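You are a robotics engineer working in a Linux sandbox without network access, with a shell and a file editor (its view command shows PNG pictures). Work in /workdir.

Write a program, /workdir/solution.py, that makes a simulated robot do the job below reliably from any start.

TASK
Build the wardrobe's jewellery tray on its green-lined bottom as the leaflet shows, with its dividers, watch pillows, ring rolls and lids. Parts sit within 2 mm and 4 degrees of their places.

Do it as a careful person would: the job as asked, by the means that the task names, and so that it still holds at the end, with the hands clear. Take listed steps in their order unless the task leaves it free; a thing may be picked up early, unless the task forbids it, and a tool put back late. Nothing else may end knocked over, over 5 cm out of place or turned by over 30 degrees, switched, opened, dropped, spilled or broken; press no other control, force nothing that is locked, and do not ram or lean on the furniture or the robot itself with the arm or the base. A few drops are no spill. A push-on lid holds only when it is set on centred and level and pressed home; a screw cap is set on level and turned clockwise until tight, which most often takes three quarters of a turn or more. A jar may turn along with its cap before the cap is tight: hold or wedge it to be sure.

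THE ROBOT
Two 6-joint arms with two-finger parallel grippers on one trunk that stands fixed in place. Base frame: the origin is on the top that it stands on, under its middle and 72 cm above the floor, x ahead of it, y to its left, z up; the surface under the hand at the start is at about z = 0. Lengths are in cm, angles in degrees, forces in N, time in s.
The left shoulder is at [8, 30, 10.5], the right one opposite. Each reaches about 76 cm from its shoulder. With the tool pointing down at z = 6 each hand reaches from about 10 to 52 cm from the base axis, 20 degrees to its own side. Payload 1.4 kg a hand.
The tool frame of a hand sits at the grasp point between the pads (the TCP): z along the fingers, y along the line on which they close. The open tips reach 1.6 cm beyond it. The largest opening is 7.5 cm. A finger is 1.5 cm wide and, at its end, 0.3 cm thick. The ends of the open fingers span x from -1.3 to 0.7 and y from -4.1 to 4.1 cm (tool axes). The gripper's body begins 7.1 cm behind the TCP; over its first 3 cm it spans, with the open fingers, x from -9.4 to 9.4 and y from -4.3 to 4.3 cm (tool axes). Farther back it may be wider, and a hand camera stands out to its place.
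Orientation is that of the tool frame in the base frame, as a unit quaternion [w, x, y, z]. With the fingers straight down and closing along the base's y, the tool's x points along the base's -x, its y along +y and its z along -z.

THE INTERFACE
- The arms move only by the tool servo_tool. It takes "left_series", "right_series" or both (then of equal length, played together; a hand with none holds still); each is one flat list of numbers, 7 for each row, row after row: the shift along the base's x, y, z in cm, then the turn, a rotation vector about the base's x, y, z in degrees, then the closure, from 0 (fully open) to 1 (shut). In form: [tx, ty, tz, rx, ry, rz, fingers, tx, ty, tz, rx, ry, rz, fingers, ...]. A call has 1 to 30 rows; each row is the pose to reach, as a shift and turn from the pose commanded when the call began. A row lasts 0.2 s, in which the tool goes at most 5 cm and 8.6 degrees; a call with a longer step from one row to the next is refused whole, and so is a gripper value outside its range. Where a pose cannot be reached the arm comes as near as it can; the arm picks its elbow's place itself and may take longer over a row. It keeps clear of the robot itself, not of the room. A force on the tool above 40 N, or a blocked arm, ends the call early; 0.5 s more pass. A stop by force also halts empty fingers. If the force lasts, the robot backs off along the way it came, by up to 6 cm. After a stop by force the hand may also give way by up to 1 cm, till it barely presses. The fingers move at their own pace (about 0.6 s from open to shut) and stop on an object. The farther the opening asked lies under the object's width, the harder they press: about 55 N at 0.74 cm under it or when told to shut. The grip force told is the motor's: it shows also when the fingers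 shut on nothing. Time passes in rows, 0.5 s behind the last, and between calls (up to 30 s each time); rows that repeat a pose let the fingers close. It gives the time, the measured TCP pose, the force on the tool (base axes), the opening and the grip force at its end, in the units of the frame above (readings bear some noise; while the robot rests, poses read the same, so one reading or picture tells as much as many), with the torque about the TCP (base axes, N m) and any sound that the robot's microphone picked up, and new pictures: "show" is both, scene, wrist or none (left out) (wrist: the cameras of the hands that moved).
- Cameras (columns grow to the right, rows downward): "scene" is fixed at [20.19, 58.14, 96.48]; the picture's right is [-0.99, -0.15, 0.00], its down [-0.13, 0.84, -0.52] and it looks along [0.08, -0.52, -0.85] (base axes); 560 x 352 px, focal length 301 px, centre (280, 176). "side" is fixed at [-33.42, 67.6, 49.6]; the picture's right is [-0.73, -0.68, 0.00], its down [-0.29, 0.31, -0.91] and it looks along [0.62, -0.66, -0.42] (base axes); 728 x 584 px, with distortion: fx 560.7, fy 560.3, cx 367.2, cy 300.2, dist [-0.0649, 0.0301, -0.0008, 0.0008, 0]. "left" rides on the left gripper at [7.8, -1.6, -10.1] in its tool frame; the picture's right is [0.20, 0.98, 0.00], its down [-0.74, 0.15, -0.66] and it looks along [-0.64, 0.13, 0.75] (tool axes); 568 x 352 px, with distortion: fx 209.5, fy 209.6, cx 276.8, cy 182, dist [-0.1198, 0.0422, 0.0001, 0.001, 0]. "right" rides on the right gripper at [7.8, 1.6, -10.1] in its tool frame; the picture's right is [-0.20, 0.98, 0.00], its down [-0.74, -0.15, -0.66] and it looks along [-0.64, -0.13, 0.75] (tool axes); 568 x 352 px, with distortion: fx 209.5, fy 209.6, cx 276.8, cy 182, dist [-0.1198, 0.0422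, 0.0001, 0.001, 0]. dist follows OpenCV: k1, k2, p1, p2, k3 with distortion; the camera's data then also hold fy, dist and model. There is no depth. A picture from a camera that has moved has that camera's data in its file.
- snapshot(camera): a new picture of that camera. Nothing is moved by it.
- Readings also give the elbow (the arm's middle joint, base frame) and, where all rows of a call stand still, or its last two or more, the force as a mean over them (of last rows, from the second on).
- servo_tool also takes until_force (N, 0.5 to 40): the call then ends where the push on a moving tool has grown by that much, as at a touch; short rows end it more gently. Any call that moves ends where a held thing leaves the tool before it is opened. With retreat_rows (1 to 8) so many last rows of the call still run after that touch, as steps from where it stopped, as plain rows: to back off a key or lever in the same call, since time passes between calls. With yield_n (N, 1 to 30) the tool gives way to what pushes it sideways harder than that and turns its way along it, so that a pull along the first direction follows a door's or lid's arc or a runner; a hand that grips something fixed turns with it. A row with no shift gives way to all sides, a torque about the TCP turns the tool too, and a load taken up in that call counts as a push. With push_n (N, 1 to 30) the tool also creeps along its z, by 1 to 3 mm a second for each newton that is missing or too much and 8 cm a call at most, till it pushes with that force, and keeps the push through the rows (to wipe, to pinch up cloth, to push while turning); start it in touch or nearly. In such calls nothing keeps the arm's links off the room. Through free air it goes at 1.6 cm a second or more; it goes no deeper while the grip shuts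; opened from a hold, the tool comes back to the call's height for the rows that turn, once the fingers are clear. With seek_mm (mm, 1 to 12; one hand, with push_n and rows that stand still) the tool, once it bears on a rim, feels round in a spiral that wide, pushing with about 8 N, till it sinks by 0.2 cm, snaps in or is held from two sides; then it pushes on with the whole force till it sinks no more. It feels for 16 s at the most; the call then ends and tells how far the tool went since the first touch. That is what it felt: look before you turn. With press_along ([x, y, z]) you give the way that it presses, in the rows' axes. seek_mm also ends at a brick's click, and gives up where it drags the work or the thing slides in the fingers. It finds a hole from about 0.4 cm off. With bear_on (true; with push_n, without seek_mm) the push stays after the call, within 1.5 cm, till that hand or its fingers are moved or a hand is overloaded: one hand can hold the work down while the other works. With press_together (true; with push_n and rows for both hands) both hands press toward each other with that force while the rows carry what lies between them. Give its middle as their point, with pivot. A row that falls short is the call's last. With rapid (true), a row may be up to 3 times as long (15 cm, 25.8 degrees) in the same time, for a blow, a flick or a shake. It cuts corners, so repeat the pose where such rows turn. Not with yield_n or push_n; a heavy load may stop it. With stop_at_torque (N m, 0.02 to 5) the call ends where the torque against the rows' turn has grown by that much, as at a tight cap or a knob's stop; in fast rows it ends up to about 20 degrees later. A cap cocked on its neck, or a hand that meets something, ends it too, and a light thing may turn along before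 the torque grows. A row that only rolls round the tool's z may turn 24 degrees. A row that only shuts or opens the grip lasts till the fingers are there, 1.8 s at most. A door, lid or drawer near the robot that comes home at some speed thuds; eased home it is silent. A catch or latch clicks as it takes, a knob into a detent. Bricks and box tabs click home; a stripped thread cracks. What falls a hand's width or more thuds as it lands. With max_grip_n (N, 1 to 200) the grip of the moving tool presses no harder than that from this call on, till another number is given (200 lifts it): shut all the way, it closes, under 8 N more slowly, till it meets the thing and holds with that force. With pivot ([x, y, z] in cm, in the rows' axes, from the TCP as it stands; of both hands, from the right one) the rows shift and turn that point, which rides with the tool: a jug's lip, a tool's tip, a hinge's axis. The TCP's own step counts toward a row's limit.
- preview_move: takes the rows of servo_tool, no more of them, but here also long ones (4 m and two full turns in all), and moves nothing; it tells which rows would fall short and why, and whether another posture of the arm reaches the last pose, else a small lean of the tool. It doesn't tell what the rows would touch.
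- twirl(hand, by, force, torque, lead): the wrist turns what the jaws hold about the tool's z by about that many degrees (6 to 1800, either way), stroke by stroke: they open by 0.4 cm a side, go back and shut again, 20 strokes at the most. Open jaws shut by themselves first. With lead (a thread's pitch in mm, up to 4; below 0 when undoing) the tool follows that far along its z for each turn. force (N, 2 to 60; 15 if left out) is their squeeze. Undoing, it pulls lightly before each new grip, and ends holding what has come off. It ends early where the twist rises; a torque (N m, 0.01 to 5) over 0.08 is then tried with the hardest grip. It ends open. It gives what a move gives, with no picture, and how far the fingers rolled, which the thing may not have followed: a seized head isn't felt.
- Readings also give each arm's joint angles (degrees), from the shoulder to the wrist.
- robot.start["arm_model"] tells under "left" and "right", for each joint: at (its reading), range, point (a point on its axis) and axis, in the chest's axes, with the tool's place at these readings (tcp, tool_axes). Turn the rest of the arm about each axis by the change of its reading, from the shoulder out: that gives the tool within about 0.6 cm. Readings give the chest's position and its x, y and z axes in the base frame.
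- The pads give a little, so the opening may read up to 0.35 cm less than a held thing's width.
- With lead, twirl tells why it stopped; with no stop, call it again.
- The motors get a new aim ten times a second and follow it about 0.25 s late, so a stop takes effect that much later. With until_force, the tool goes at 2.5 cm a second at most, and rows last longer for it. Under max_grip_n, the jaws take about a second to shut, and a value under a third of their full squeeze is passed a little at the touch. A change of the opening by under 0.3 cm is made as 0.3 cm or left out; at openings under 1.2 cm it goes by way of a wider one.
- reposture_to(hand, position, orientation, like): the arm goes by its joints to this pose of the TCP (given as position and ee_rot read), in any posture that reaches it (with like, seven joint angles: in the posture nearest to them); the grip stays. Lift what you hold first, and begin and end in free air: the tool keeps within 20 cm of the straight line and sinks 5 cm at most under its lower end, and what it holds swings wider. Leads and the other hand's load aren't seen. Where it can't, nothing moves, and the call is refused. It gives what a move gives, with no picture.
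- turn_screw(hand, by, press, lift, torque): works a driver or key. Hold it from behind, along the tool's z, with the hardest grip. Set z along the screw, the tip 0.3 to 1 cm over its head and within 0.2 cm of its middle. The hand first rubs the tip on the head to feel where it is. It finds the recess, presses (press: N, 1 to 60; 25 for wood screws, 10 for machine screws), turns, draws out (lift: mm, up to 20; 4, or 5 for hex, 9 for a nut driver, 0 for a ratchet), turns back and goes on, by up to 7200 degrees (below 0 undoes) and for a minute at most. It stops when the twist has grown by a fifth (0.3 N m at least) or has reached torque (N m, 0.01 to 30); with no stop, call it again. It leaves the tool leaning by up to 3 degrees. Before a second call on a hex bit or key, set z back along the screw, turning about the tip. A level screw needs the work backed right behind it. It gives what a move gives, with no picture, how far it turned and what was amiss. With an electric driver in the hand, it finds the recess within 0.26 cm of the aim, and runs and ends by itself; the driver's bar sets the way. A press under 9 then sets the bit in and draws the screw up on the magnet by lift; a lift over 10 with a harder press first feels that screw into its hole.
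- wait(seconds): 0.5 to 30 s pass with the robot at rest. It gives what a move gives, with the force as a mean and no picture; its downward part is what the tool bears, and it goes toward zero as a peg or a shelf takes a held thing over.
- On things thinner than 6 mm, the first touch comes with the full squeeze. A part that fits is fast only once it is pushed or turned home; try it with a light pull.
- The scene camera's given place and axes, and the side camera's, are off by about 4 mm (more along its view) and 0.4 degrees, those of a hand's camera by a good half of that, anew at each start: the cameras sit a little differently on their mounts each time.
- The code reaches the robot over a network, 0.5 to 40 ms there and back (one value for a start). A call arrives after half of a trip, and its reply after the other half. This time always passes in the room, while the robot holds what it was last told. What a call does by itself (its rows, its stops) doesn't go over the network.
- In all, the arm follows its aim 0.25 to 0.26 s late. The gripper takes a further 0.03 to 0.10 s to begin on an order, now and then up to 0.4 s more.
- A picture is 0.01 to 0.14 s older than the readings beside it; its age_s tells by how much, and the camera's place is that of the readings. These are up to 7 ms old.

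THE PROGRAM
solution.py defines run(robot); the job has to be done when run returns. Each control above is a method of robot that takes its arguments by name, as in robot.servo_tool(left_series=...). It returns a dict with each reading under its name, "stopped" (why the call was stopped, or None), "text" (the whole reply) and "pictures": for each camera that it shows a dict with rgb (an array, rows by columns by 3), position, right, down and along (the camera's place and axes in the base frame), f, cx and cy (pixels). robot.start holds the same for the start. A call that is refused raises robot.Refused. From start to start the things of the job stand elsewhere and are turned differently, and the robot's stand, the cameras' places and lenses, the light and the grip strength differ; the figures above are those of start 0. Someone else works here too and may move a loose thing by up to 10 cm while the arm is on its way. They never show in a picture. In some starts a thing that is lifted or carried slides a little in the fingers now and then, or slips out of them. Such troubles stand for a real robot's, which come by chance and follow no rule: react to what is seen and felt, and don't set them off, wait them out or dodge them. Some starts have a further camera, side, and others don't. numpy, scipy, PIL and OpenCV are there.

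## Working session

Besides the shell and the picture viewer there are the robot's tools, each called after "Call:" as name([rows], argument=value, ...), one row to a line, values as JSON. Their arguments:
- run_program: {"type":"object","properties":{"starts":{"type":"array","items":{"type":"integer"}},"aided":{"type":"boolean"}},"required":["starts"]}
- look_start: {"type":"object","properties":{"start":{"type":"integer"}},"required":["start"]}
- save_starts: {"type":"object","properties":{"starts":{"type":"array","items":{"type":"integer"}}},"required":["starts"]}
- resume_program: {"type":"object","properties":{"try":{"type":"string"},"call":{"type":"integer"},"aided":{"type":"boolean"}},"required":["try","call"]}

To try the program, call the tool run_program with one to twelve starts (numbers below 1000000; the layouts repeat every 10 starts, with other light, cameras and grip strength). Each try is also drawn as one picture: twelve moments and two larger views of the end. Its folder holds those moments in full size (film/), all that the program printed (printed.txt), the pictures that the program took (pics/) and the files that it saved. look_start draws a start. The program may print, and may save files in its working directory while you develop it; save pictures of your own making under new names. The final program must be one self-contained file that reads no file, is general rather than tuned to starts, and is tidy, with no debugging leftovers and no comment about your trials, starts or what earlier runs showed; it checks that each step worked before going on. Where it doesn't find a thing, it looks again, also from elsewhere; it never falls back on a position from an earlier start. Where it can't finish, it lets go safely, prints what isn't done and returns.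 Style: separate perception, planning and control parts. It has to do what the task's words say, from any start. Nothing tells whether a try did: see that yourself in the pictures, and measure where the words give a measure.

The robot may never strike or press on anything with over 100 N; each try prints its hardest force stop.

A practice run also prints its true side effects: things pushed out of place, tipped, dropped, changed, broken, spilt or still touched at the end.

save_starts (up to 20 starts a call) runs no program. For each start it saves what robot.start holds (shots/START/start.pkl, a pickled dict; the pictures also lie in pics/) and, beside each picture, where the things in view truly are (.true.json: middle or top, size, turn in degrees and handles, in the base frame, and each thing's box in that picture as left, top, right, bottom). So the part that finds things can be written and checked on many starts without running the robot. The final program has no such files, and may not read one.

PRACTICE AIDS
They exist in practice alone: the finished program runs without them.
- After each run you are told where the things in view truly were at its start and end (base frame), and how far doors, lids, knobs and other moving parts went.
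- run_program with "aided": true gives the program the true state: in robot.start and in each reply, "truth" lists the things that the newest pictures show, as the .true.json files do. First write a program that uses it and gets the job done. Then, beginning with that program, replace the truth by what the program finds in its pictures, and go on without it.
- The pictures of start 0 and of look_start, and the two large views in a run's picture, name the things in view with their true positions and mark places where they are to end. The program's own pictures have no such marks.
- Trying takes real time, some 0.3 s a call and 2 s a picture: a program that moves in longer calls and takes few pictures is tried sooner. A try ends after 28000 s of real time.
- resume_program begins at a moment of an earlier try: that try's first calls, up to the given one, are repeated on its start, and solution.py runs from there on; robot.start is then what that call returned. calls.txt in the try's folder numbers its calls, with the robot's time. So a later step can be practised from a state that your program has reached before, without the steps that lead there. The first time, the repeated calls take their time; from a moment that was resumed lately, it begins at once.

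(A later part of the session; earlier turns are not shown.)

View /workdir/tmp/a.png

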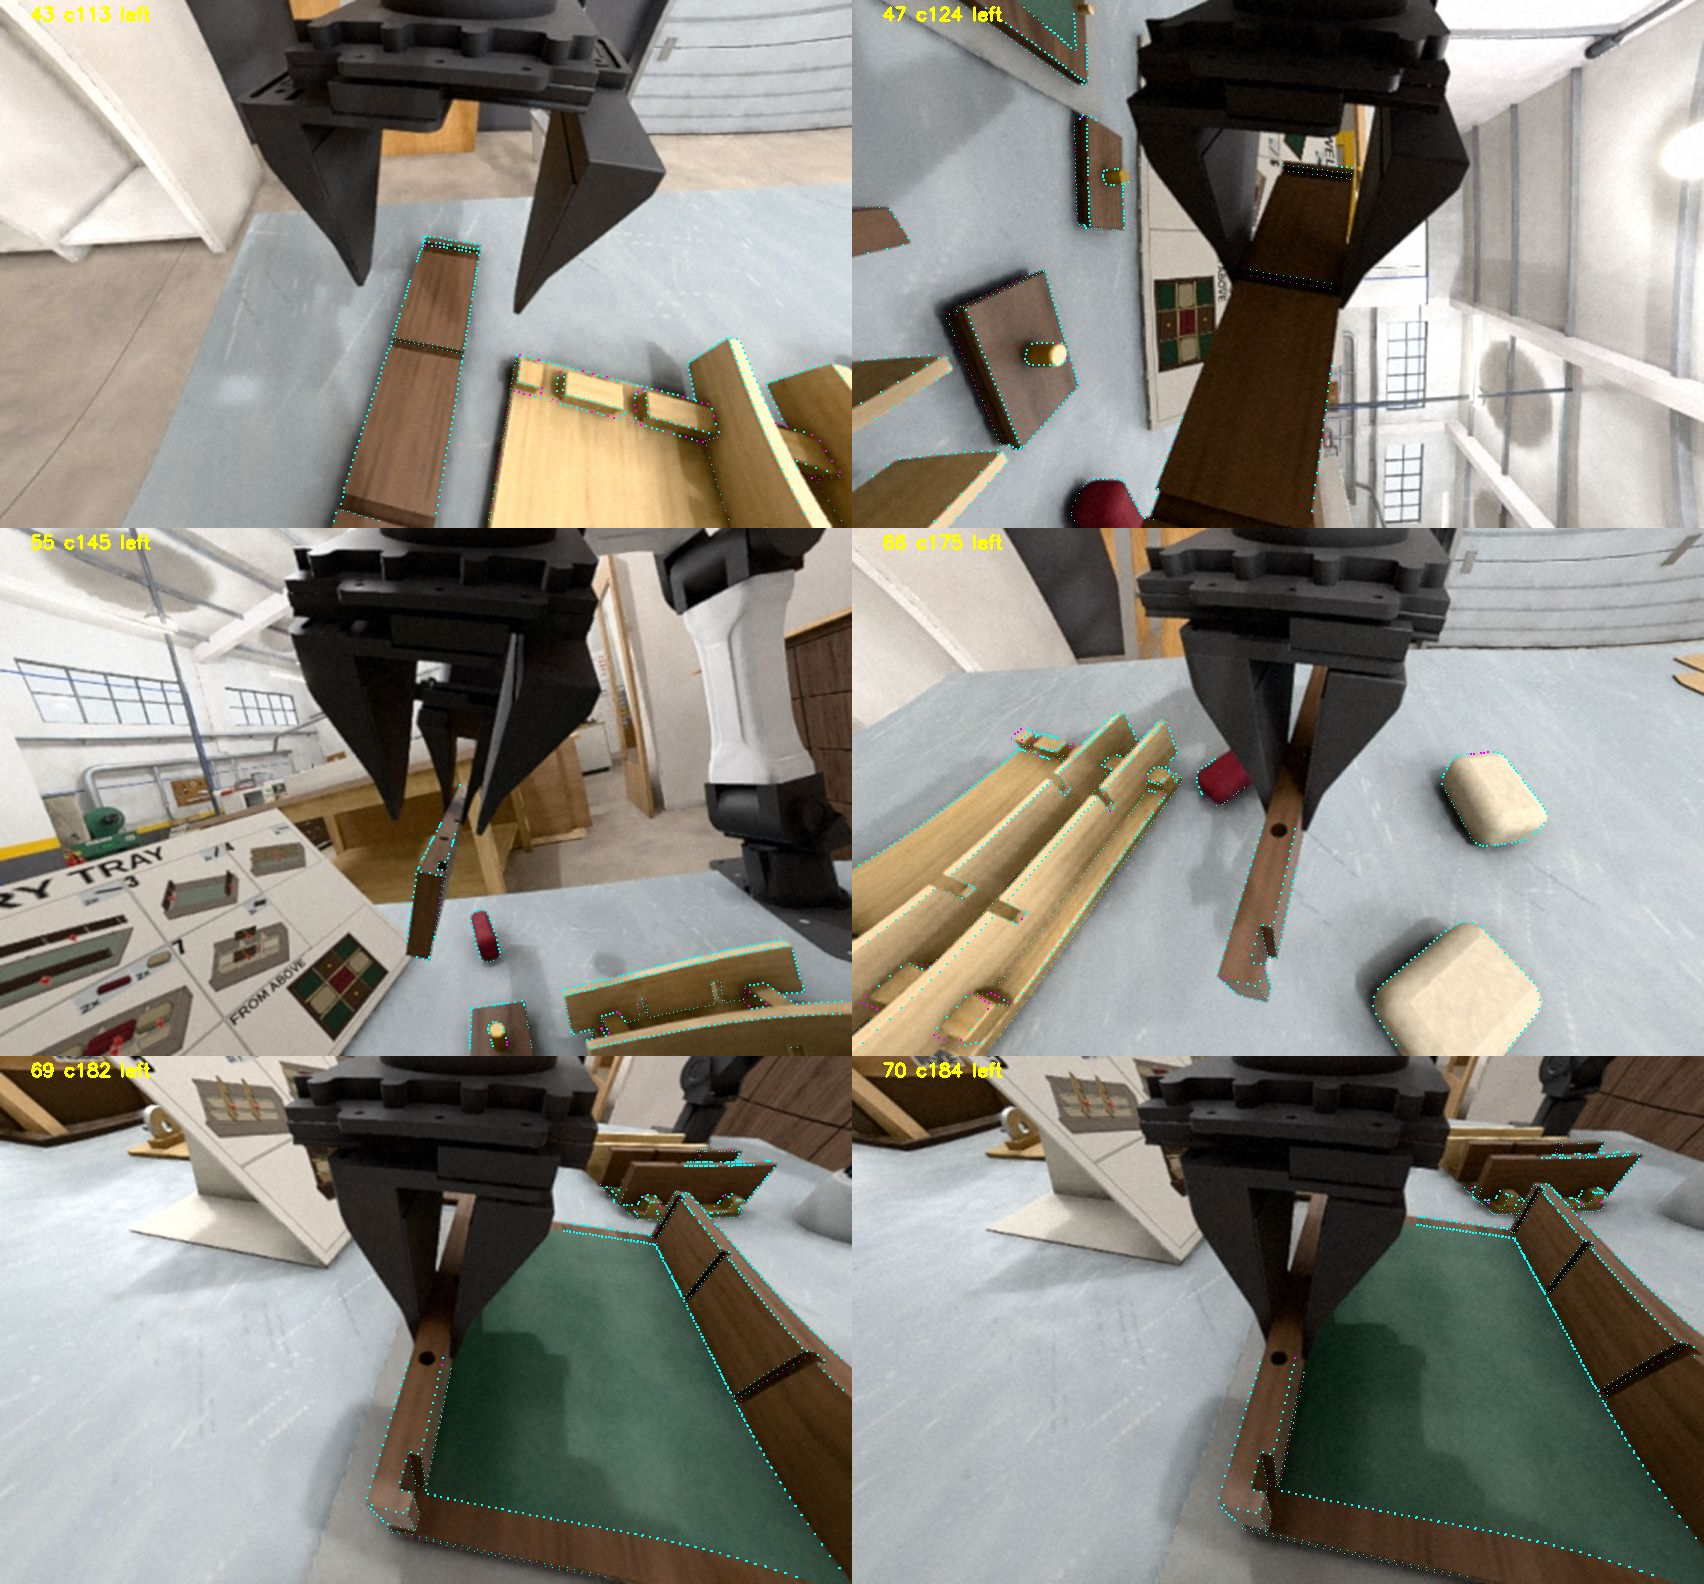

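```bash
cd /workdir && ls && wc -l src/*.py && cat src/00_head.py src/10_kit.py
```

```text
body.py
build.py
dev
exlib.py
exlib2.py
kin.py
log.txt
pics
runs
shots
solution.py
src
start0
tmp
tools.py
   115 src/00_head.py
   219 src/10_kit.py
   126 src/20_arm_model.py
   232 src/30_pictures.py
   430 src/35_tracker.py
   374 src/40_finder.py
   170 src/50_planner.py
   274 src/55_route.py
   194 src/60_arm.py
   227 src/65_fitting.py
   346 src/70_job.py
  2707 total
"""Builds the jewellery tray with two arms.

The file has four parts: models (geometry, the kit, the arms), perception (finding and
tracking things in the pictures), planning (grasps and paths) and control (the moves
and the job). Lengths are in cm, angles in degrees, and poses are 4 x 4 matrices.
"""
import itertools
from collections import namedtuple
from functools import cache, cached_property
from types import SimpleNamespace

import cv2
import numpy as np
from scipy import ndimage
from scipy.spatial import ConvexHull
from scipy.spatial.distance import cdist
from scipy.spatial.transform import Rotation

SIDES = ('left', 'right')
X, Y, Z = range(3)
norm = np.linalg.norm


class Trouble(Exception):
    """A step did not work out."""


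def other_side(side):
    return SIDES[1 - SIDES.index(side)]


# ======================================================================================
# Models: poses
# ======================================================================================

def rot(vector):
    return cv2.Rodrigues(np.radians(np.asarray(vector, float)))[0]


def rotvec(matrix):
    return Rotation.from_matrix(matrix).as_rotvec(degrees=True)


def pose(position=(0, 0, 0), rotation=np.eye(3)):
    T = np.eye(4)
    T[:3, :3], T[:3, 3] = rotation, position
    return T


def shift(x=0, y=0, z=0):
    return pose((x, y, z))


def turn(axis, angles):
    """The rotation about one axis, for one angle or for an array of them."""
    angles = np.radians(angles)
    i, j = (axis + 1) % 3, (axis + 2) % 3
    T = np.zeros(np.shape(angles) + (4, 4))
    T[..., axis, axis] = T[..., 3, 3] = 1
    T[..., i, i] = T[..., j, j] = np.cos(angles)
    T[..., j, i] = np.sin(angles)
    T[..., i, j] = -T[..., j, i]
    return T


def flat(x, y, z, yaw):
    return shift(x, y, z) @ turn(Z, yaw)


def inv(T):
    return np.linalg.inv(T)


def apply(T, points):
    return np.asarray(points, float) @ T[:3, :3].T + T[:3, 3]


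def apply_each(poses, points):
    return points @ np.swapaxes(poses[..., :3, :3], -1, -2) + poses[..., None, :3, 3]


def nudge(T, step):
    """Shifts a pose and turns it about its own origin, both in its parent's axes."""
    return pose(T[:3, 3] + step[:3], rot(step[3:]) @ T[:3, :3])


def difference(A, B):
    """The step that nudges pose B onto pose A."""
    return np.r_[A[:3, 3] - B[:3, 3], rotvec(A[:3, :3] @ B[:3, :3].T)]


def between(A, B, shares):
    """Poses on the straight way from A to B."""
    step = difference(B, A)
    return np.array([nudge(A, share * step) for share in shares])


def screws(axes, origin):
    """Turns a nudge in these axes about this origin into a twist about the base origin."""
    return np.block([[axes, np.radians(np.cross(origin, axes.T).T)], [np.zeros((3, 3)), axes]])


def heading(T):
    return np.degrees(np.arctan2(T[1, 0], T[0, 0]))


def is_upright(T):
    return T[Z, Z] > .8


def grid(*axes):
    return np.array(list(itertools.product(*axes)), float)


HALF_TURN = turn(Z, 180)


# ======================================================================================
# Models: the kit
# ======================================================================================

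TABLE, WALNUT, GREEN, PINE, RED, CREAM, BRASS, UNKNOWN = range(8)


class Solid:
    """A convex piece of one material; a smooth one has no edges but its outline."""

    def __init__(self, cloud, material, smooth=False):
        hull = ConvexHull(cloud)
        self.material, self.smooth = material, smooth
        self.cloud = hull.points[hull.vertices]
        self.planes = np.unique(hull.equations.round(5), axis=0)
        self.low, self.high = self.cloud.min(0), self.cloud.max(0)

    def distance(self, points):
        """How far points are outside a box or a wedge; below zero inside."""
        beyond = points @ self.planes[:, :3].T + self.planes[:, 3]
        return norm(np.maximum(beyond, 0), axis=-1) + np.minimum(beyond.max(-1), 0)


def box(x, y, z, material):
    """A box from three ranges; a single number is a size about the origin."""
    return Solid(grid(*[(-r / 2, r / 2) if np.isscalar(r) else r for r in (x, y, z)]), material)


def peg(x, y, rings, material):
    angles = np.linspace(0, 2 * np.pi, 16, endpoint=False)
    return Solid([(x + r * np.cos(a), y + r * np.sin(a), z) for r, z in rings for a in angles],
                 material, smooth=True)


def cushion(size, radius, material):
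    corner = np.array([v for v in grid(*[(0, .42, 1)] * 3) if v.max() == 1])
    corner = np.array(size) / 2 - radius + radius * corner / norm(corner, axis=1)[:, None]
    cloud = np.vstack([corner * signs for signs in grid(*[(-1, 1)] * 3)])
    return Solid(cloud + (0, 0, size[Z] / 2), material, smooth=True)


def between_cuts(length, cuts):
    """What is left of a length after cuts (middle, width) on both sides of its middle."""
    ends = sorted(s * middle + e * width / 2 for middle, width in cuts
                  for s in (-1, 1) for e in (-1, 1))
    ends = [-length / 2, *ends, length / 2]
    return list(zip(ends[::2], ends[1::2]))


class Shape:
    """Solids that form one thing, and fewer that bound it for the arms to keep clear of."""

    def __init__(self, solids, bounds=None):
        self.solids = solids
        self.low = np.min([s.low for s in solids], 0)
        self.high = np.max([s.high for s in solids], 0)
        self.size, self.middle = self.high - self.low, (self.high + self.low) / 2
        self.bounds = bounds or [box(*zip(self.low, self.high), UNKNOWN)]

    def distance(self, points):
        return np.min([bound.distance(points) for bound in self.bounds], 0)

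    @cached_property
    def edges(self, spacing=.3):
        """Rows of point and step along those edges that the joined boxes still have."""
        boxes = [s for s in self.solids if len(s.cloud) == 8 and s.material != UNKNOWN]
        rows = [np.zeros((0, 6))]
        for solid, axis, corner in itertools.product(boxes, range(3), grid((0, 1), (0, 1))):
            size, across = solid.high - solid.low, [(axis + 1) % 3, (axis + 2) % 3]
            if size[axis] < .2:
                continue
            count = max(2, int(size[axis] / spacing))
            step = np.eye(3)[axis] * size[axis] / count
            points = solid.low + np.outer(np.arange(count) + .5, step)
            points[:, across] += corner * size[across]
            around = np.full((4, count), -1)
            for materials, side in zip(around, ((-1, -1), (1, -1), (1, 1), (-1, 1))):
                probe = points.copy()
                probe[:, across] += .004 * np.array(side)
                for other in boxes:
                    materials[((probe > other.low) & (probe < other.high)).all(1)] = other.material
            a, b, c, d = around
            level = ((a == b) & (c == d)) | ((a == d) & (b == c))
            rows.append(np.c_[points, np.tile(step, (count, 1))][~level & (around.min(0) < 0)])
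        return np.unique(np.vstack(rows).round(4), axis=0)

    def corners(self):
        return grid(*zip(self.low, self.high))

    @cached_property
    def skin(self):
        """Points on the edges of the bounding box."""
        corners = self.corners()
        return np.vstack([np.linspace(a, b, 2 + int(norm(a - b) / 1.2))
                          for a, b in itertools.combinations(corners, 2) if (a != b).sum() == 1])


def wall(length, thickness, grooves):
    back, cut, front = -thickness / 2, thickness / 2 - .4, thickness / 2
    return [box(length, (back, cut), (0, 4.5), WALNUT)] + \
        [box(x, (cut, front), (0, 4.5), WALNUT) for x in between_cuts(length, grooves)]


def divider(length, notch_at, whole, notched):
    return [box(length, .6, whole, PINE)] + \
        [box(x, .6, notched, PINE) for x in between_cuts(length, [(notch_at, .68)])]


SLOTS, SLOT_FLOOR = (-6.75, -2.25, 2.25, 6.75), .9


def holder(length):
    """A plate with two combs; the boards stand in them along its x."""
    rails = [sorted(s * np.array([length / 2 - 2.3, length / 2 - .8])) for s in (-1, 1)]
    teeth = between_cuts(17.5, [(y, 1) for y in SLOTS if y > 0])
    plate = box(length, 17.5, (0, .6), PINE)
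    return Shape([plate] + [box(x, 17.5, (.6, .9), PINE) for x in rails]
                 + [box(x, y, (.9, 2.1), PINE) for x in rails for y in teeth],
                 bounds=[plate] + [box(x, 17.5, (.6, 2.1), PINE) for x in rails])


FLOOR, WALL_TOP, DIVIDER_TOP = .9, 5.4, 4.5     # heights in the tray's frame
PINS = grid((-8.5, 8.5), (-8.9, 8.9), (FLOOR + .9,))


def lined_bottom():
    plate, lining = box(27, 19, (0, FLOOR), WALNUT), box(23.7, 16.5, (FLOOR, FLOOR + .04), GREEN)
    pins = [peg(x, y, [(.3, FLOOR), (.3, top - .15), (.18, top)], PINE) for x, y, top in PINS]
    return Shape([plate, lining] + pins,
                 bounds=[plate] + [box(*zip(pin.low, pin.high), PINE) for pin in pins])


BOTTOM, LONG_WALL, SHORT_WALL, LONG_DIVIDER, SHORT_DIVIDER, ROLL, PILLOW, LID = KIT = (
    'bottom', 'long wall', 'short wall', 'long divider', 'short divider', 'ring roll',
    'watch pillow', 'lid')
LONG_HOLDER, SHORT_HOLDER = HOLDERS = 'long holder', 'short holder'
LEAFLET = 'leaflet'
BOARDS = (LONG_WALL, SHORT_WALL, LONG_DIVIDER, SHORT_DIVIDER)
CUSHIONS = (ROLL, PILLOW)
HELD_IN = dict(zip(BOARDS, HOLDERS * 2))

# Each origin is under the thing's middle; x is along its length and grooves face +y.
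SHAPES = {kind: Shape(solids) for kind, solids in {
    LONG_WALL: wall(27, 1.2, [(12.4, 1.08), (4.2, .68)]),
    SHORT_WALL: wall(17.32, 1, [(2.9, .68)]),
    LONG_DIVIDER: divider(24.52, 4.2, (0, 1.8), (1.8, 3.6)),
    SHORT_DIVIDER: divider(17.32, 2.9, (1.8, 3.6), (0, 1.8)),
    ROLL: [cushion((7.6, 2.5, 3.2), .83, RED)],
    PILLOW: [cushion((7.2, 5, 3.8), 1.1, CREAM)],
    LID: [box(7.66, 4.95, (0, .6), WALNUT), box(8.3, 4.95, (.6, 1), WALNUT),
          peg(0, 0, [(.6, 1), (.6, 2.6)], BRASS)],
}.items()}
EASEL = [Solid([(x, y, z) for x in (-21, 21) for y, z in ((-11.75, 0), (11.75, 0), (8, 23.6),
                                                          (11.75, 23.6))], UNKNOWN)]
SHAPES.update({BOTTOM: lined_bottom(), LONG_HOLDER: holder(20), SHORT_HOLDER: holder(14),
               LEAFLET: Shape(EASEL, EASEL)})


def marks(*groups):
    return np.vstack([np.c_[grid(*where), np.tile(normal, (len(grid(*where)), 1))]
                      for *where, normal in groups])


# Points in the grooves, notches and holes that tell which way round a board is, each with the
# normal of its face.
MARKS = {
    LONG_WALL: marks(((-12.4, -4.2, 4.2, 12.4), (.6,), (.7, 2.2, 3.8), (0, 1, 0)),
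                     ((-12.4, -4.2, 4.2, 12.4), (.42,), (4.5,), (0, 0, 1)),
                     ((-8.5, 8.5), (-.1, 0, .1), (0,), (0, 0, -1))),
    SHORT_WALL: marks(((-2.9, 2.9), (.5,), (.7, 2.2, 3.8), (0, 1, 0)),
                      ((-2.9, 2.9), (.32,), (4.5,), (0, 0, 1))),
    LONG_DIVIDER: marks(*[((-4.2, 4.2), (.3 * s,), (2.4, 3), (0, s, 0)) for s in (-1, 1)]),
    SHORT_DIVIDER: marks(*[((-2.9, 2.9), (.3 * s,), (.6, 1.2), (0, s, 0)) for s in (-1, 1)]),
}


def pair(x, y, z, yaw):
    return [flat(x, y, z, yaw), flat(-x, -y, z, yaw + 180)]


# The places in the tray's frame, in the leaflet's order.
PLACES = {
    LONG_WALL: pair(0, -8.9, FLOOR, 0),
    SHORT_WALL: pair(12.4, 0, FLOOR, 90),
    LONG_DIVIDER: pair(0, -2.9, FLOOR, 0),
    SHORT_DIVIDER: pair(4.2, 0, FLOOR, 90),
    ROLL: pair(0, -1.28, FLOOR, 0),
    PILLOW: pair(8.2, 0, FLOOR, 0),
    LID: pair(0, -5.75, DIVIDER_TOP - .6, 0),
}

# How far above its place a part first meets the tray.
ENTRY = {LONG_WALL: .9, SHORT_WALL: 4.5, LONG_DIVIDER: 4.5, SHORT_DIVIDER: 4.5,
         ROLL: 3.6, PILLOW: 4.5, LID: 1.5}


def seats(kind, places):
    """The poses that a part may have in some places; a wall has its grooves inward."""
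    ways = [np.eye(4)] if kind in (LONG_WALL, SHORT_WALL) else [np.eye(4), HALF_TURN]
    return [place @ way for place in places for way in ways]


def seat_of(kind, T):
    """The seat in which a part lies, going by its pose in the tray's frame, or None. A board
    may still stand high in it."""
    corners, slack = SHAPES[kind].corners(), .7 if kind in CUSHIONS else .35
    for seat in seats(kind, PLACES[kind]):
        errors = apply(T, corners) - apply(seat, corners)
        errors[:, Z] -= errors[:, Z].clip(-.3, .8 * ENTRY[kind] * (kind in BOARDS))
        if norm(errors, axis=1).max() < slack:
            return seat
    return None


def rise(kind, T, seat):
    """How far the highest corner of a part's underside is above a seat."""
    return apply(inv(seat) @ T, SHAPES[kind].corners()[::2])[:, Z].max()
```

```bash
cd /workdir && cat src/35_tracker.py
```

```text
# ======================================================================================
# Perception: tracking the things, the hands and the cameras in one Kalman filter
# ======================================================================================

class Frame:
    """A pose that is estimated relative to its parent's."""

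    def __init__(self, tracker, value, spread, parent=None):
        self.value, self.parent = value, parent
        self.slot = tracker.enrol(self, spread)

    def moved(self, value, step):
        return nudge(value, step)

    @property
    def pose(self):
        return self.parent.pose @ self.value if self.parent else self.value

    def jacobian(self, size):
        """The frame's twist about the base origin for a change of each state."""
        J = self.parent.jacobian(size) if self.parent else np.zeros((6, size))
        axes = self.parent.pose[:3, :3] if self.parent else np.eye(3)
        J[:, self.slot] += screws(axes, self.pose[:3, 3])
        return J


class Body(Frame):
    """A thing in the room."""

    def __init__(self, tracker, kind):
        super().__init__(tracker, np.eye(4), np.zeros(6))
        self.kind, self.shape = kind, SHAPES[kind]
        self.known, self.place = False, None
        self.evidence = np.zeros(4)     # for each way round that a board may be

    @property
    def middle(self):
        return apply(self.pose, self.shape.middle)

    @property
    def is_held(self):
        return isinstance(self.parent, Hand)


class Hand(Frame):
    """Where a tool truly is: the motors' readings, corrected by errors that are estimated."""
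    BASE, OFFSET, SAG, PLAY = slice(0, 6), slice(6, 12), slice(12, 15), slice(15, 21)
    PLAY_SPREAD = np.array([.13, .07, .07, .08, .1, .12])

    def __init__(self, tracker, start, side):
        spread = np.r_[1, 1, .4, .8, .8, .8, [2] * 6, [.6] * 3, self.PLAY_SPREAD]
        super().__init__(tracker, np.zeros(len(spread)), spread)
        self.side, self.chain = side, Chain(start, side)
        self.joints = self.chain.inverse(read_pose(start, side))
        self.opening = start[side + '_gripper_width']

    def moved(self, value, step):
        return value + step

    def levers(self, q):
        """How far the hand's weight is out from each pitch joint, in arm lengths."""
        links = self.chain.links(q * (0, 1, 1, 1, 1, 1))
        weight = links[5][..., X, 3] + 3 * links[5][..., X, Z]
        return np.stack([weight - link[..., X, 3] for link in links[1:4]], -1) / 30

    def bend(self, q):
        """How far the joints lie from their readings, but for their play."""
        return self.value[self.OFFSET] + (self.value[self.SAG] * self.levers(q)) @ np.eye(6)[1:4]

    def stand(self):
        """How the whole arm is displaced."""
        return nudge(pose(self.chain.base), self.value[self.BASE]) @ pose(-self.chain.base)

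    def true_joints(self):
        return self.joints + self.bend(self.joints) + self.value[self.PLAY]

    @property
    def pose(self):
        return self.stand() @ self.chain.forward(self.true_joints())

    def readings_for(self, poses):
        """The joint readings at which the tool truly has these poses."""
        q = self.chain.inverse(inv(self.stand()) @ poses)
        return q - self.bend(q - self.value[self.OFFSET])

    def pose_at(self, q):
        """The true tool pose at joint readings."""
        return self.stand() @ self.chain.forward(q + self.bend(q))

    def balls_at(self, q):
        return apply(self.stand(), self.chain.balls(q + self.bend(q)))

    def jacobian(self, size):
        links = self.stand() @ np.array(self.chain.links(self.true_joints())[:6])
        axes = links[range(6), :3, (Z, Y, Y, Y, X, Z)] * np.array([-1, 1, 1, 1, -1, -1])[:, None]
        joints = np.c_[np.radians(np.cross(links[:, :3, 3], axes)), axes].T
        J = np.zeros((6, size))
        J[:, self.slot] = np.c_[screws(np.eye(3), links[0, :3, 3]), joints,
                                joints[:, 1:4] * self.levers(self.joints), joints]
        return J


class Support(namedtuple('Support', 'expected share expected_along share_along')):
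    """How many edge points of a body a view should show and the share that it does; and the
    same for those points that tell where it is along its length."""

    @property
    def poor(self):
        return self.share < .35 or self.expected_along > 8 and self.share_along < .2

    @property
    def good(self):
        return self.share > .7 and (self.expected_along < 8 or self.share_along > .45)


def support_of(edges, index, axis):
    worth = edges.worth * (edges.owner == index)
    along = worth * ((edges.slopes @ axis) ** 2 > .3 * (edges.slopes ** 2).sum(1))
    return Support(*[v for w in (worth, along) for v in (w.sum(), w @ edges.met / (w.sum() + 1e-9))])


def pooled(supports):
    counts, shares = np.array(supports).reshape(-1, 2, 2).T
    return Support(*np.c_[counts.sum(1), (counts * shares).sum(1) / (counts.sum(1) + 1e-9)].ravel())


def best_shift(scores, start, basis, rng):
    """The mix of the basis' columns, each with a unit prior, that moves edge points from
    their start offsets onto the best scores. Narrows down a cloud of random mixes."""
    rows, middle = np.arange(len(scores))[:, None], scores.shape[1] // 2
    cloud = 1.4 * rng.normal(size=(basis.shape[1], 1500))
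    sizes = norm(basis, axis=0) / np.sqrt(len(scores)) + 1e-6
    for blur in np.geomspace(max(1, .3 * norm(sizes)), .8, 4):
        width = int(6 * blur)
        bell = np.exp(-.5 * (np.arange(-width, width + 1) / (2 * blur)) ** 2)
        smooth = ndimage.grey_dilation(np.log(scores + 1e-3), structure=np.log(bell)[None])
        where = np.rint(middle + 2 * (start[:, None] + basis @ cloud)).astype(int)
        merit = np.exp(smooth)[rows, np.clip(where, 0, 2 * middle)].sum(0) \
            / np.sqrt(len(scores)) - .15 * (cloud ** 2).sum(0)
        elite = cloud[:, np.argsort(-merit)[:30]]
        spread = np.minimum(.6, .7 * blur / sizes)[:, None]
        cloud = np.c_[elite, np.tile(elite, 20) + spread * rng.normal(size=(len(elite), 600))]
    return elite[:, 0]


class Tracker:
    """Fits the models of all things to the edges in each new picture."""

    def __init__(self, start):
        self.covariance, self.frames = np.zeros((0, 0)), []
        self.stock = [Body(self, kind) for kind in SHAPES for _ in range(1 + (kind in PLACES))]
        self.hands = {side: Hand(self, start, side) for side in SIDES}
        self.cameras, self.lenses, self.whites = {}, {}, {}
        for name, picture in start['pictures'].items():
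            if name in SIDES:
                mount = inv(read_pose(start, name)) @ camera_pose(picture)
                self.cameras[name] = Frame(self, mount, [.2] * 3 + [.25] * 3, self.hands[name])
                lens = self.lenses[name] = View(picture, [])
                lens.pose = np.eye(4)
                lens.hide(alone(gripper_shape(name, FULL_OPENING), inv(mount)))
            else:
                self.cameras[name] = Frame(self, camera_pose(picture), [.5] * 3 + [.35] * 3)

    @property
    def size(self):
        return len(self.covariance)

    @property
    def bodies(self):
        """The things whose places are known."""
        return [body for body in self.stock if body.known and getattr(body.parent, 'known', True)]

    @property
    def resting(self):
        return [body for body in self.bodies if not body.is_held]

    def all(self, kind):
        return [body for body in self.bodies if body.kind == kind]

    @property
    def tray(self):
        return next(body for body in self.stock if body.kind == BOTTOM)

    def whole(self, kind):
        """The shape of a kind of thing; the tray's with the parts that are in it."""
        parts = [body for body in self.stock if body.parent is self.tray and kind == BOTTOM]
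        more = [Solid(apply(part.value, solid.cloud), solid.material)
                for part in parts for solid in part.shape.solids]
        return Shape(SHAPES[kind].solids + more) if more else SHAPES[kind]

    def held_by(self, side):
        return next((body for body in self.bodies if body.parent is self.hands[side]), None)

    def lost(self, *kinds):
        return [body for body in self.stock if body.kind in kinds and not body.known]

    def enrol(self, frame, spread):
        slot = slice(self.size, self.size + len(spread))
        self.frames.append(frame)
        self.covariance = np.pad(self.covariance, (0, len(spread)))
        self.loosen(slot, spread)
        return slot

    def loosen(self, slot, spread):
        """Adds doubt to some states."""
        self.covariance[slot, slot] += np.diag(np.square(spread, dtype=float))

    def forget(self, slot, spread):
        """Drops all that was known of some states."""
        self.covariance[slot, :] = self.covariance[:, slot] = 0
        self.loosen(slot, spread)

    def put(self, body, value, spread, parent=None):
        """Starts anew from a guess at a body's pose."""
        body.value, body.parent, body.known, body.evidence = value, parent, True, np.zeros(4)
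        self.forget(body.slot, spread)

    def lose(self, body):
        """Takes a body as gone from where it was."""
        body.value, body.parent, body.place, body.known = body.pose, None, None, False

    def attach(self, body, parent, spread):
        """Lets a body move with another frame from now on, or with none."""
        old, T = body.jacobian(self.size), body.pose
        body.parent, body.value = parent, inv(parent.pose) @ T if parent else T
        carried = body.jacobian(self.size)
        own = carried[:, body.slot].copy()
        carried[:, body.slot] = 0
        change = np.eye(self.size)
        change[body.slot] = np.linalg.solve(own, old - carried)
        self.covariance = change @ self.covariance @ change.T
        self.loosen(body.slot, spread)

    def seat_of(self, body):
        """The seat in which a resting body lies, or None."""
        if self.tray.known and body.kind in PLACES:
            return seat_of(body.kind, inv(self.tray.pose) @ body.pose)
        return None

    def note_places(self):
        """Takes the parts that lie in a seat as belonging to the tray, and no others."""
        for body in self.resting:
            if self.tray.known and body.kind in PLACES:
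                body.place = self.seat_of(body)
                self.attach(body, None if body.place is None else self.tray, np.zeros(6))

    def unsettle(self, body, amount, slide=1):
        """Adds the doubt that a thing has moved: where it rests, or along the pads that hold it,
        in which it may swing and slide."""
        if body.is_held:
            swing = np.r_[np.radians(np.cross((0, 1, 0), body.value[:3, 3])), 0, 1, 0]
            ways = np.c_[np.eye(6)[:, (X, Z)] * (2 * slide, slide), 6 * swing]
            self.covariance[body.slot, body.slot] += amount ** 2 * ways @ ways.T
            self.loosen(body.slot, amount * np.array([0, .2, 0, 8, 0, 4]) * (body.kind in CUSHIONS))
        else:
            level = (1, 1, 1, 5, 5, 5) if body.parent else (1, 1, .05, .7, .7, 6)
            self.loosen(body.slot, amount * np.array(level))

    def follow(self, reply, loaded=False):
        """Takes in the readings after a move."""
        self.assume({side: (hand.chain.inverse(read_pose(reply, side)), reply[side + '_gripper_width'])
                     for side, hand in self.hands.items()}, loaded)

    def stance(self):
        return {side: (hand.joints, hand.opening) for side, hand in self.hands.items()}

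    def assume(self, stance, loaded=False):
        """Sets the joints and openings of both hands; each move adds doubt."""
        for side, hand in self.hands.items():
            travel = np.abs(stance[side][0] - hand.joints).max()
            hand.joints, hand.opening = stance[side]
            if travel > .1:
                offset, play = (slice(hand.slot.start + part.start, hand.slot.start + part.stop)
                                for part in (hand.OFFSET, hand.PLAY))
                self.loosen(offset, np.full(6, .012 * np.sqrt(travel)))
                self.forget(play, hand.PLAY_SPREAD * (2.5 if loaded else 1))
                hand.value[hand.PLAY] = 0

    def relative_rows(self, body, other, points, directions):
        """How points of a body move along directions against another frame, for each state."""
        J = body.jacobian(self.size) - (other.jacobian(self.size) if other else 0)
        return np.c_[directions, np.radians(np.cross(points, directions))] @ J

    def constrain(self, body, other, points, axis, level, spread):
        """Takes in that points of a body lie at a level on an axis of another frame."""
        frame = other.pose if other else np.eye(4)
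        points = apply(body.pose, points)
        J = self.relative_rows(body, other, points, np.tile(frame[:3, axis], (len(points), 1)))
        error = apply(inv(frame), points)[:, axis] - level
        gain = self.covariance @ J.T @ inv(J @ self.covariance @ J.T + spread ** 2 * np.eye(len(J)))
        self.set_state(self.state(), -gain @ error)
        self.covariance -= gain @ J @ self.covariance

    def state(self):
        return [frame.value for frame in self.frames]

    def set_state(self, state, step):
        for frame, value in zip(self.frames, state):
            frame.value = frame.moved(value, step[frame.slot])

    def scene(self, camera, bodies):
        """Some bodies, then the robot as it stands."""
        things, balls = [(body.shape, body.pose) for body in bodies], []
        for side, hand in self.hands.items():
            things.append((gripper_shape(side, hand.opening), hand.pose))
            arm = np.c_[hand.balls_at(hand.joints), BALL_RADII]
            balls.append(arm[LINK_BALLS[:, 0] < 3] if side == camera else arm)
        return Scene(things, np.vstack(balls + [MAST_BALLS]))

    def view(self, camera, picture):
        view = View(picture, self.whites.setdefault(camera, []))
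        view.camera, view.pose, view.stance = camera, self.cameras[camera].pose, self.stance()
        self.mask(view)
        return view

    def mask(self, view):
        """Marks what the robot and its loads hide in a view."""
        view.robot = self.scene(view.camera, [body for body in self.bodies if body.is_held])
        view.hide(view.robot)

    def linearise(self, view):
        """The edges to expect in a view, and how each state would move them, in pixels."""
        camera = self.cameras[view.camera]
        view.pose = camera.pose
        edges = expected_edges(view, self.scene(view.camera, self.bodies), len(self.bodies))
        if edges is None:
            return None, None
        edges.slopes, J = view.slopes(edges), np.zeros((len(edges.uv), self.size))
        for index, body in enumerate(self.bodies):
            if (own := edges.owner == index).any():
                J[own] = self.relative_rows(body, camera, edges.point[own], edges.slopes[own])
        return edges, J

    def search(self, view):
        """A first step for a view: the camera and then each doubtful body is tried in many
        poses, and takes the one that meets the most edges."""
        step, rng = np.zeros(self.size), np.random.default_rng(0)
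        edges, J = self.linearise(view)
        if edges is None:
            return step
        doubt = np.sqrt(np.maximum(((J @ self.covariance) * J).sum(1), 0))
        reach = int(np.clip(3 * np.percentile(doubt, 98), 3, 40))
        scores = edge_scores(view, edges, reach)[0].astype(np.float32)
        camera = self.cameras[view.camera]
        frames = [camera.parent] * bool(camera.parent) + [camera]
        groups = [(np.r_[tuple(f.slot for f in frames)], edges.worth > .5)]
        groups += [(np.r_[body.slot], (edges.worth > .5) & (edges.owner == index))
                   for index, body in enumerate(self.bodies)]
        for states, rows in groups:
            values, vectors = np.linalg.eigh(self.covariance[np.ix_(states, states)])
            root = vectors * np.sqrt(np.maximum(values, 0))
            if rows.sum() < 6:
                continue
            u, sizes, v = np.linalg.svd(J[rows][:, states] @ root, full_matrices=False)
            if norm(sizes) / np.sqrt(rows.sum()) > 1:
                best = best_shift(scores[rows], J[rows] @ step, (u * sizes)[:, :6], rng)
                step[states] += root @ v[:6].T @ best
        return step

    def observe(self, view):
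        """Fits everything to a view. Tells for each body how many edge points should show
        and what share of them does."""
        for body in self.bodies:
            self.loosen(body.slot, [.004] * 3 + [.02] * 3)
        state, prior, step = self.state(), self.covariance, self.search(view)
        support = {body: Support(0, 0, 0, 0) for body in self.bodies}
        for reach in (4, 2.5, 2):
            self.set_state(state, step)
            edges, J = self.linearise(view)
            if edges is None:
                self.set_state(state, 0 * step)
                return support
            scores, exact = edge_scores(view, edges, reach)
            best = np.arange(len(J)), (scores * np.exp(-.8 * (exact / reach) ** 2)).argmax(1)
            trust, target = scores[best], exact[best] + J @ step
            believed = np.array([reach > 2 or s.share > .35 for s in support.values()])[edges.owner]
            weight = trust * edges.worth * believed / (1 if view.camera in SIDES else 6)
            for tolerance in np.geomspace(.7 * reach, .7, 4):
                weighted = J.T * (weight / (1 + ((J @ step - target) / tolerance) ** 2) ** 2)
                gain = np.linalg.solve(np.eye(self.size) + prior @ (weighted @ J), prior)
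                step = gain @ (weighted @ target)
            edges.met = np.minimum(1, 2 * trust) * np.exp(-.5 * (J @ step - target) ** 2)
            support = {body: support_of(edges, index, body.pose[:3, X])
                       for index, body in enumerate(self.bodies)}
        self.set_state(state, step)
        self.covariance = (gain + gain.T) / 2
        for body, seen in support.items():
            if body.parent is None and body.kind != BOTTOM and seen.expected > 5:
                self.loosen(body.slot, max(0, .75 - seen.share) * np.array([.6, .6, 0, 0, 0, 3]))
        view.pose, view.edges = self.cameras[view.camera].pose, edges
        return support

    def refit(self, view, body, amounts):
        """Fits everything to a view, granting that one body has moved by ever greater amounts
        for as long as it fits badly. Keeps the least amount that fits about as well as any."""
        state, prior, fits = self.state(), self.covariance, []
        for amount in amounts:
            self.set_state(state, np.zeros(self.size))
            self.covariance = prior.copy()
            self.unsettle(body, amount)
            support = self.observe(view)
            merit = support[body].share - .08 * len(fits) - .3 * support[body].poor
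            fits.append((merit, self.state(), self.covariance, support))
            if support[body].good:
                break
        _, state, self.covariance, support = max(fits, key=lambda fit: fit[0])
        self.set_state(state, np.zeros(self.size))
        view.pose = self.cameras[view.camera].pose
        return support

    def review(self, views):
        """Fits everything to earlier views, those that show the most first. Tells for each body
        how all of them together support it."""
        now, kept = self.stance(), self.covariance.copy()

        def worth(view):
            self.assume(view.stance)
            edges = self.linearise(view)[0]
            return view.camera not in SIDES, 0 if edges is None else edges.worth.sum()

        order, supports = sorted(views, key=worth, reverse=True), []
        self.covariance = kept
        for view in order:
            self.assume(view.stance)
            supports.append(self.observe(view))
            self.mask(view)
        self.assume(now)
        return {body: pooled([support[body] for support in supports]) for body in self.bodies}
```

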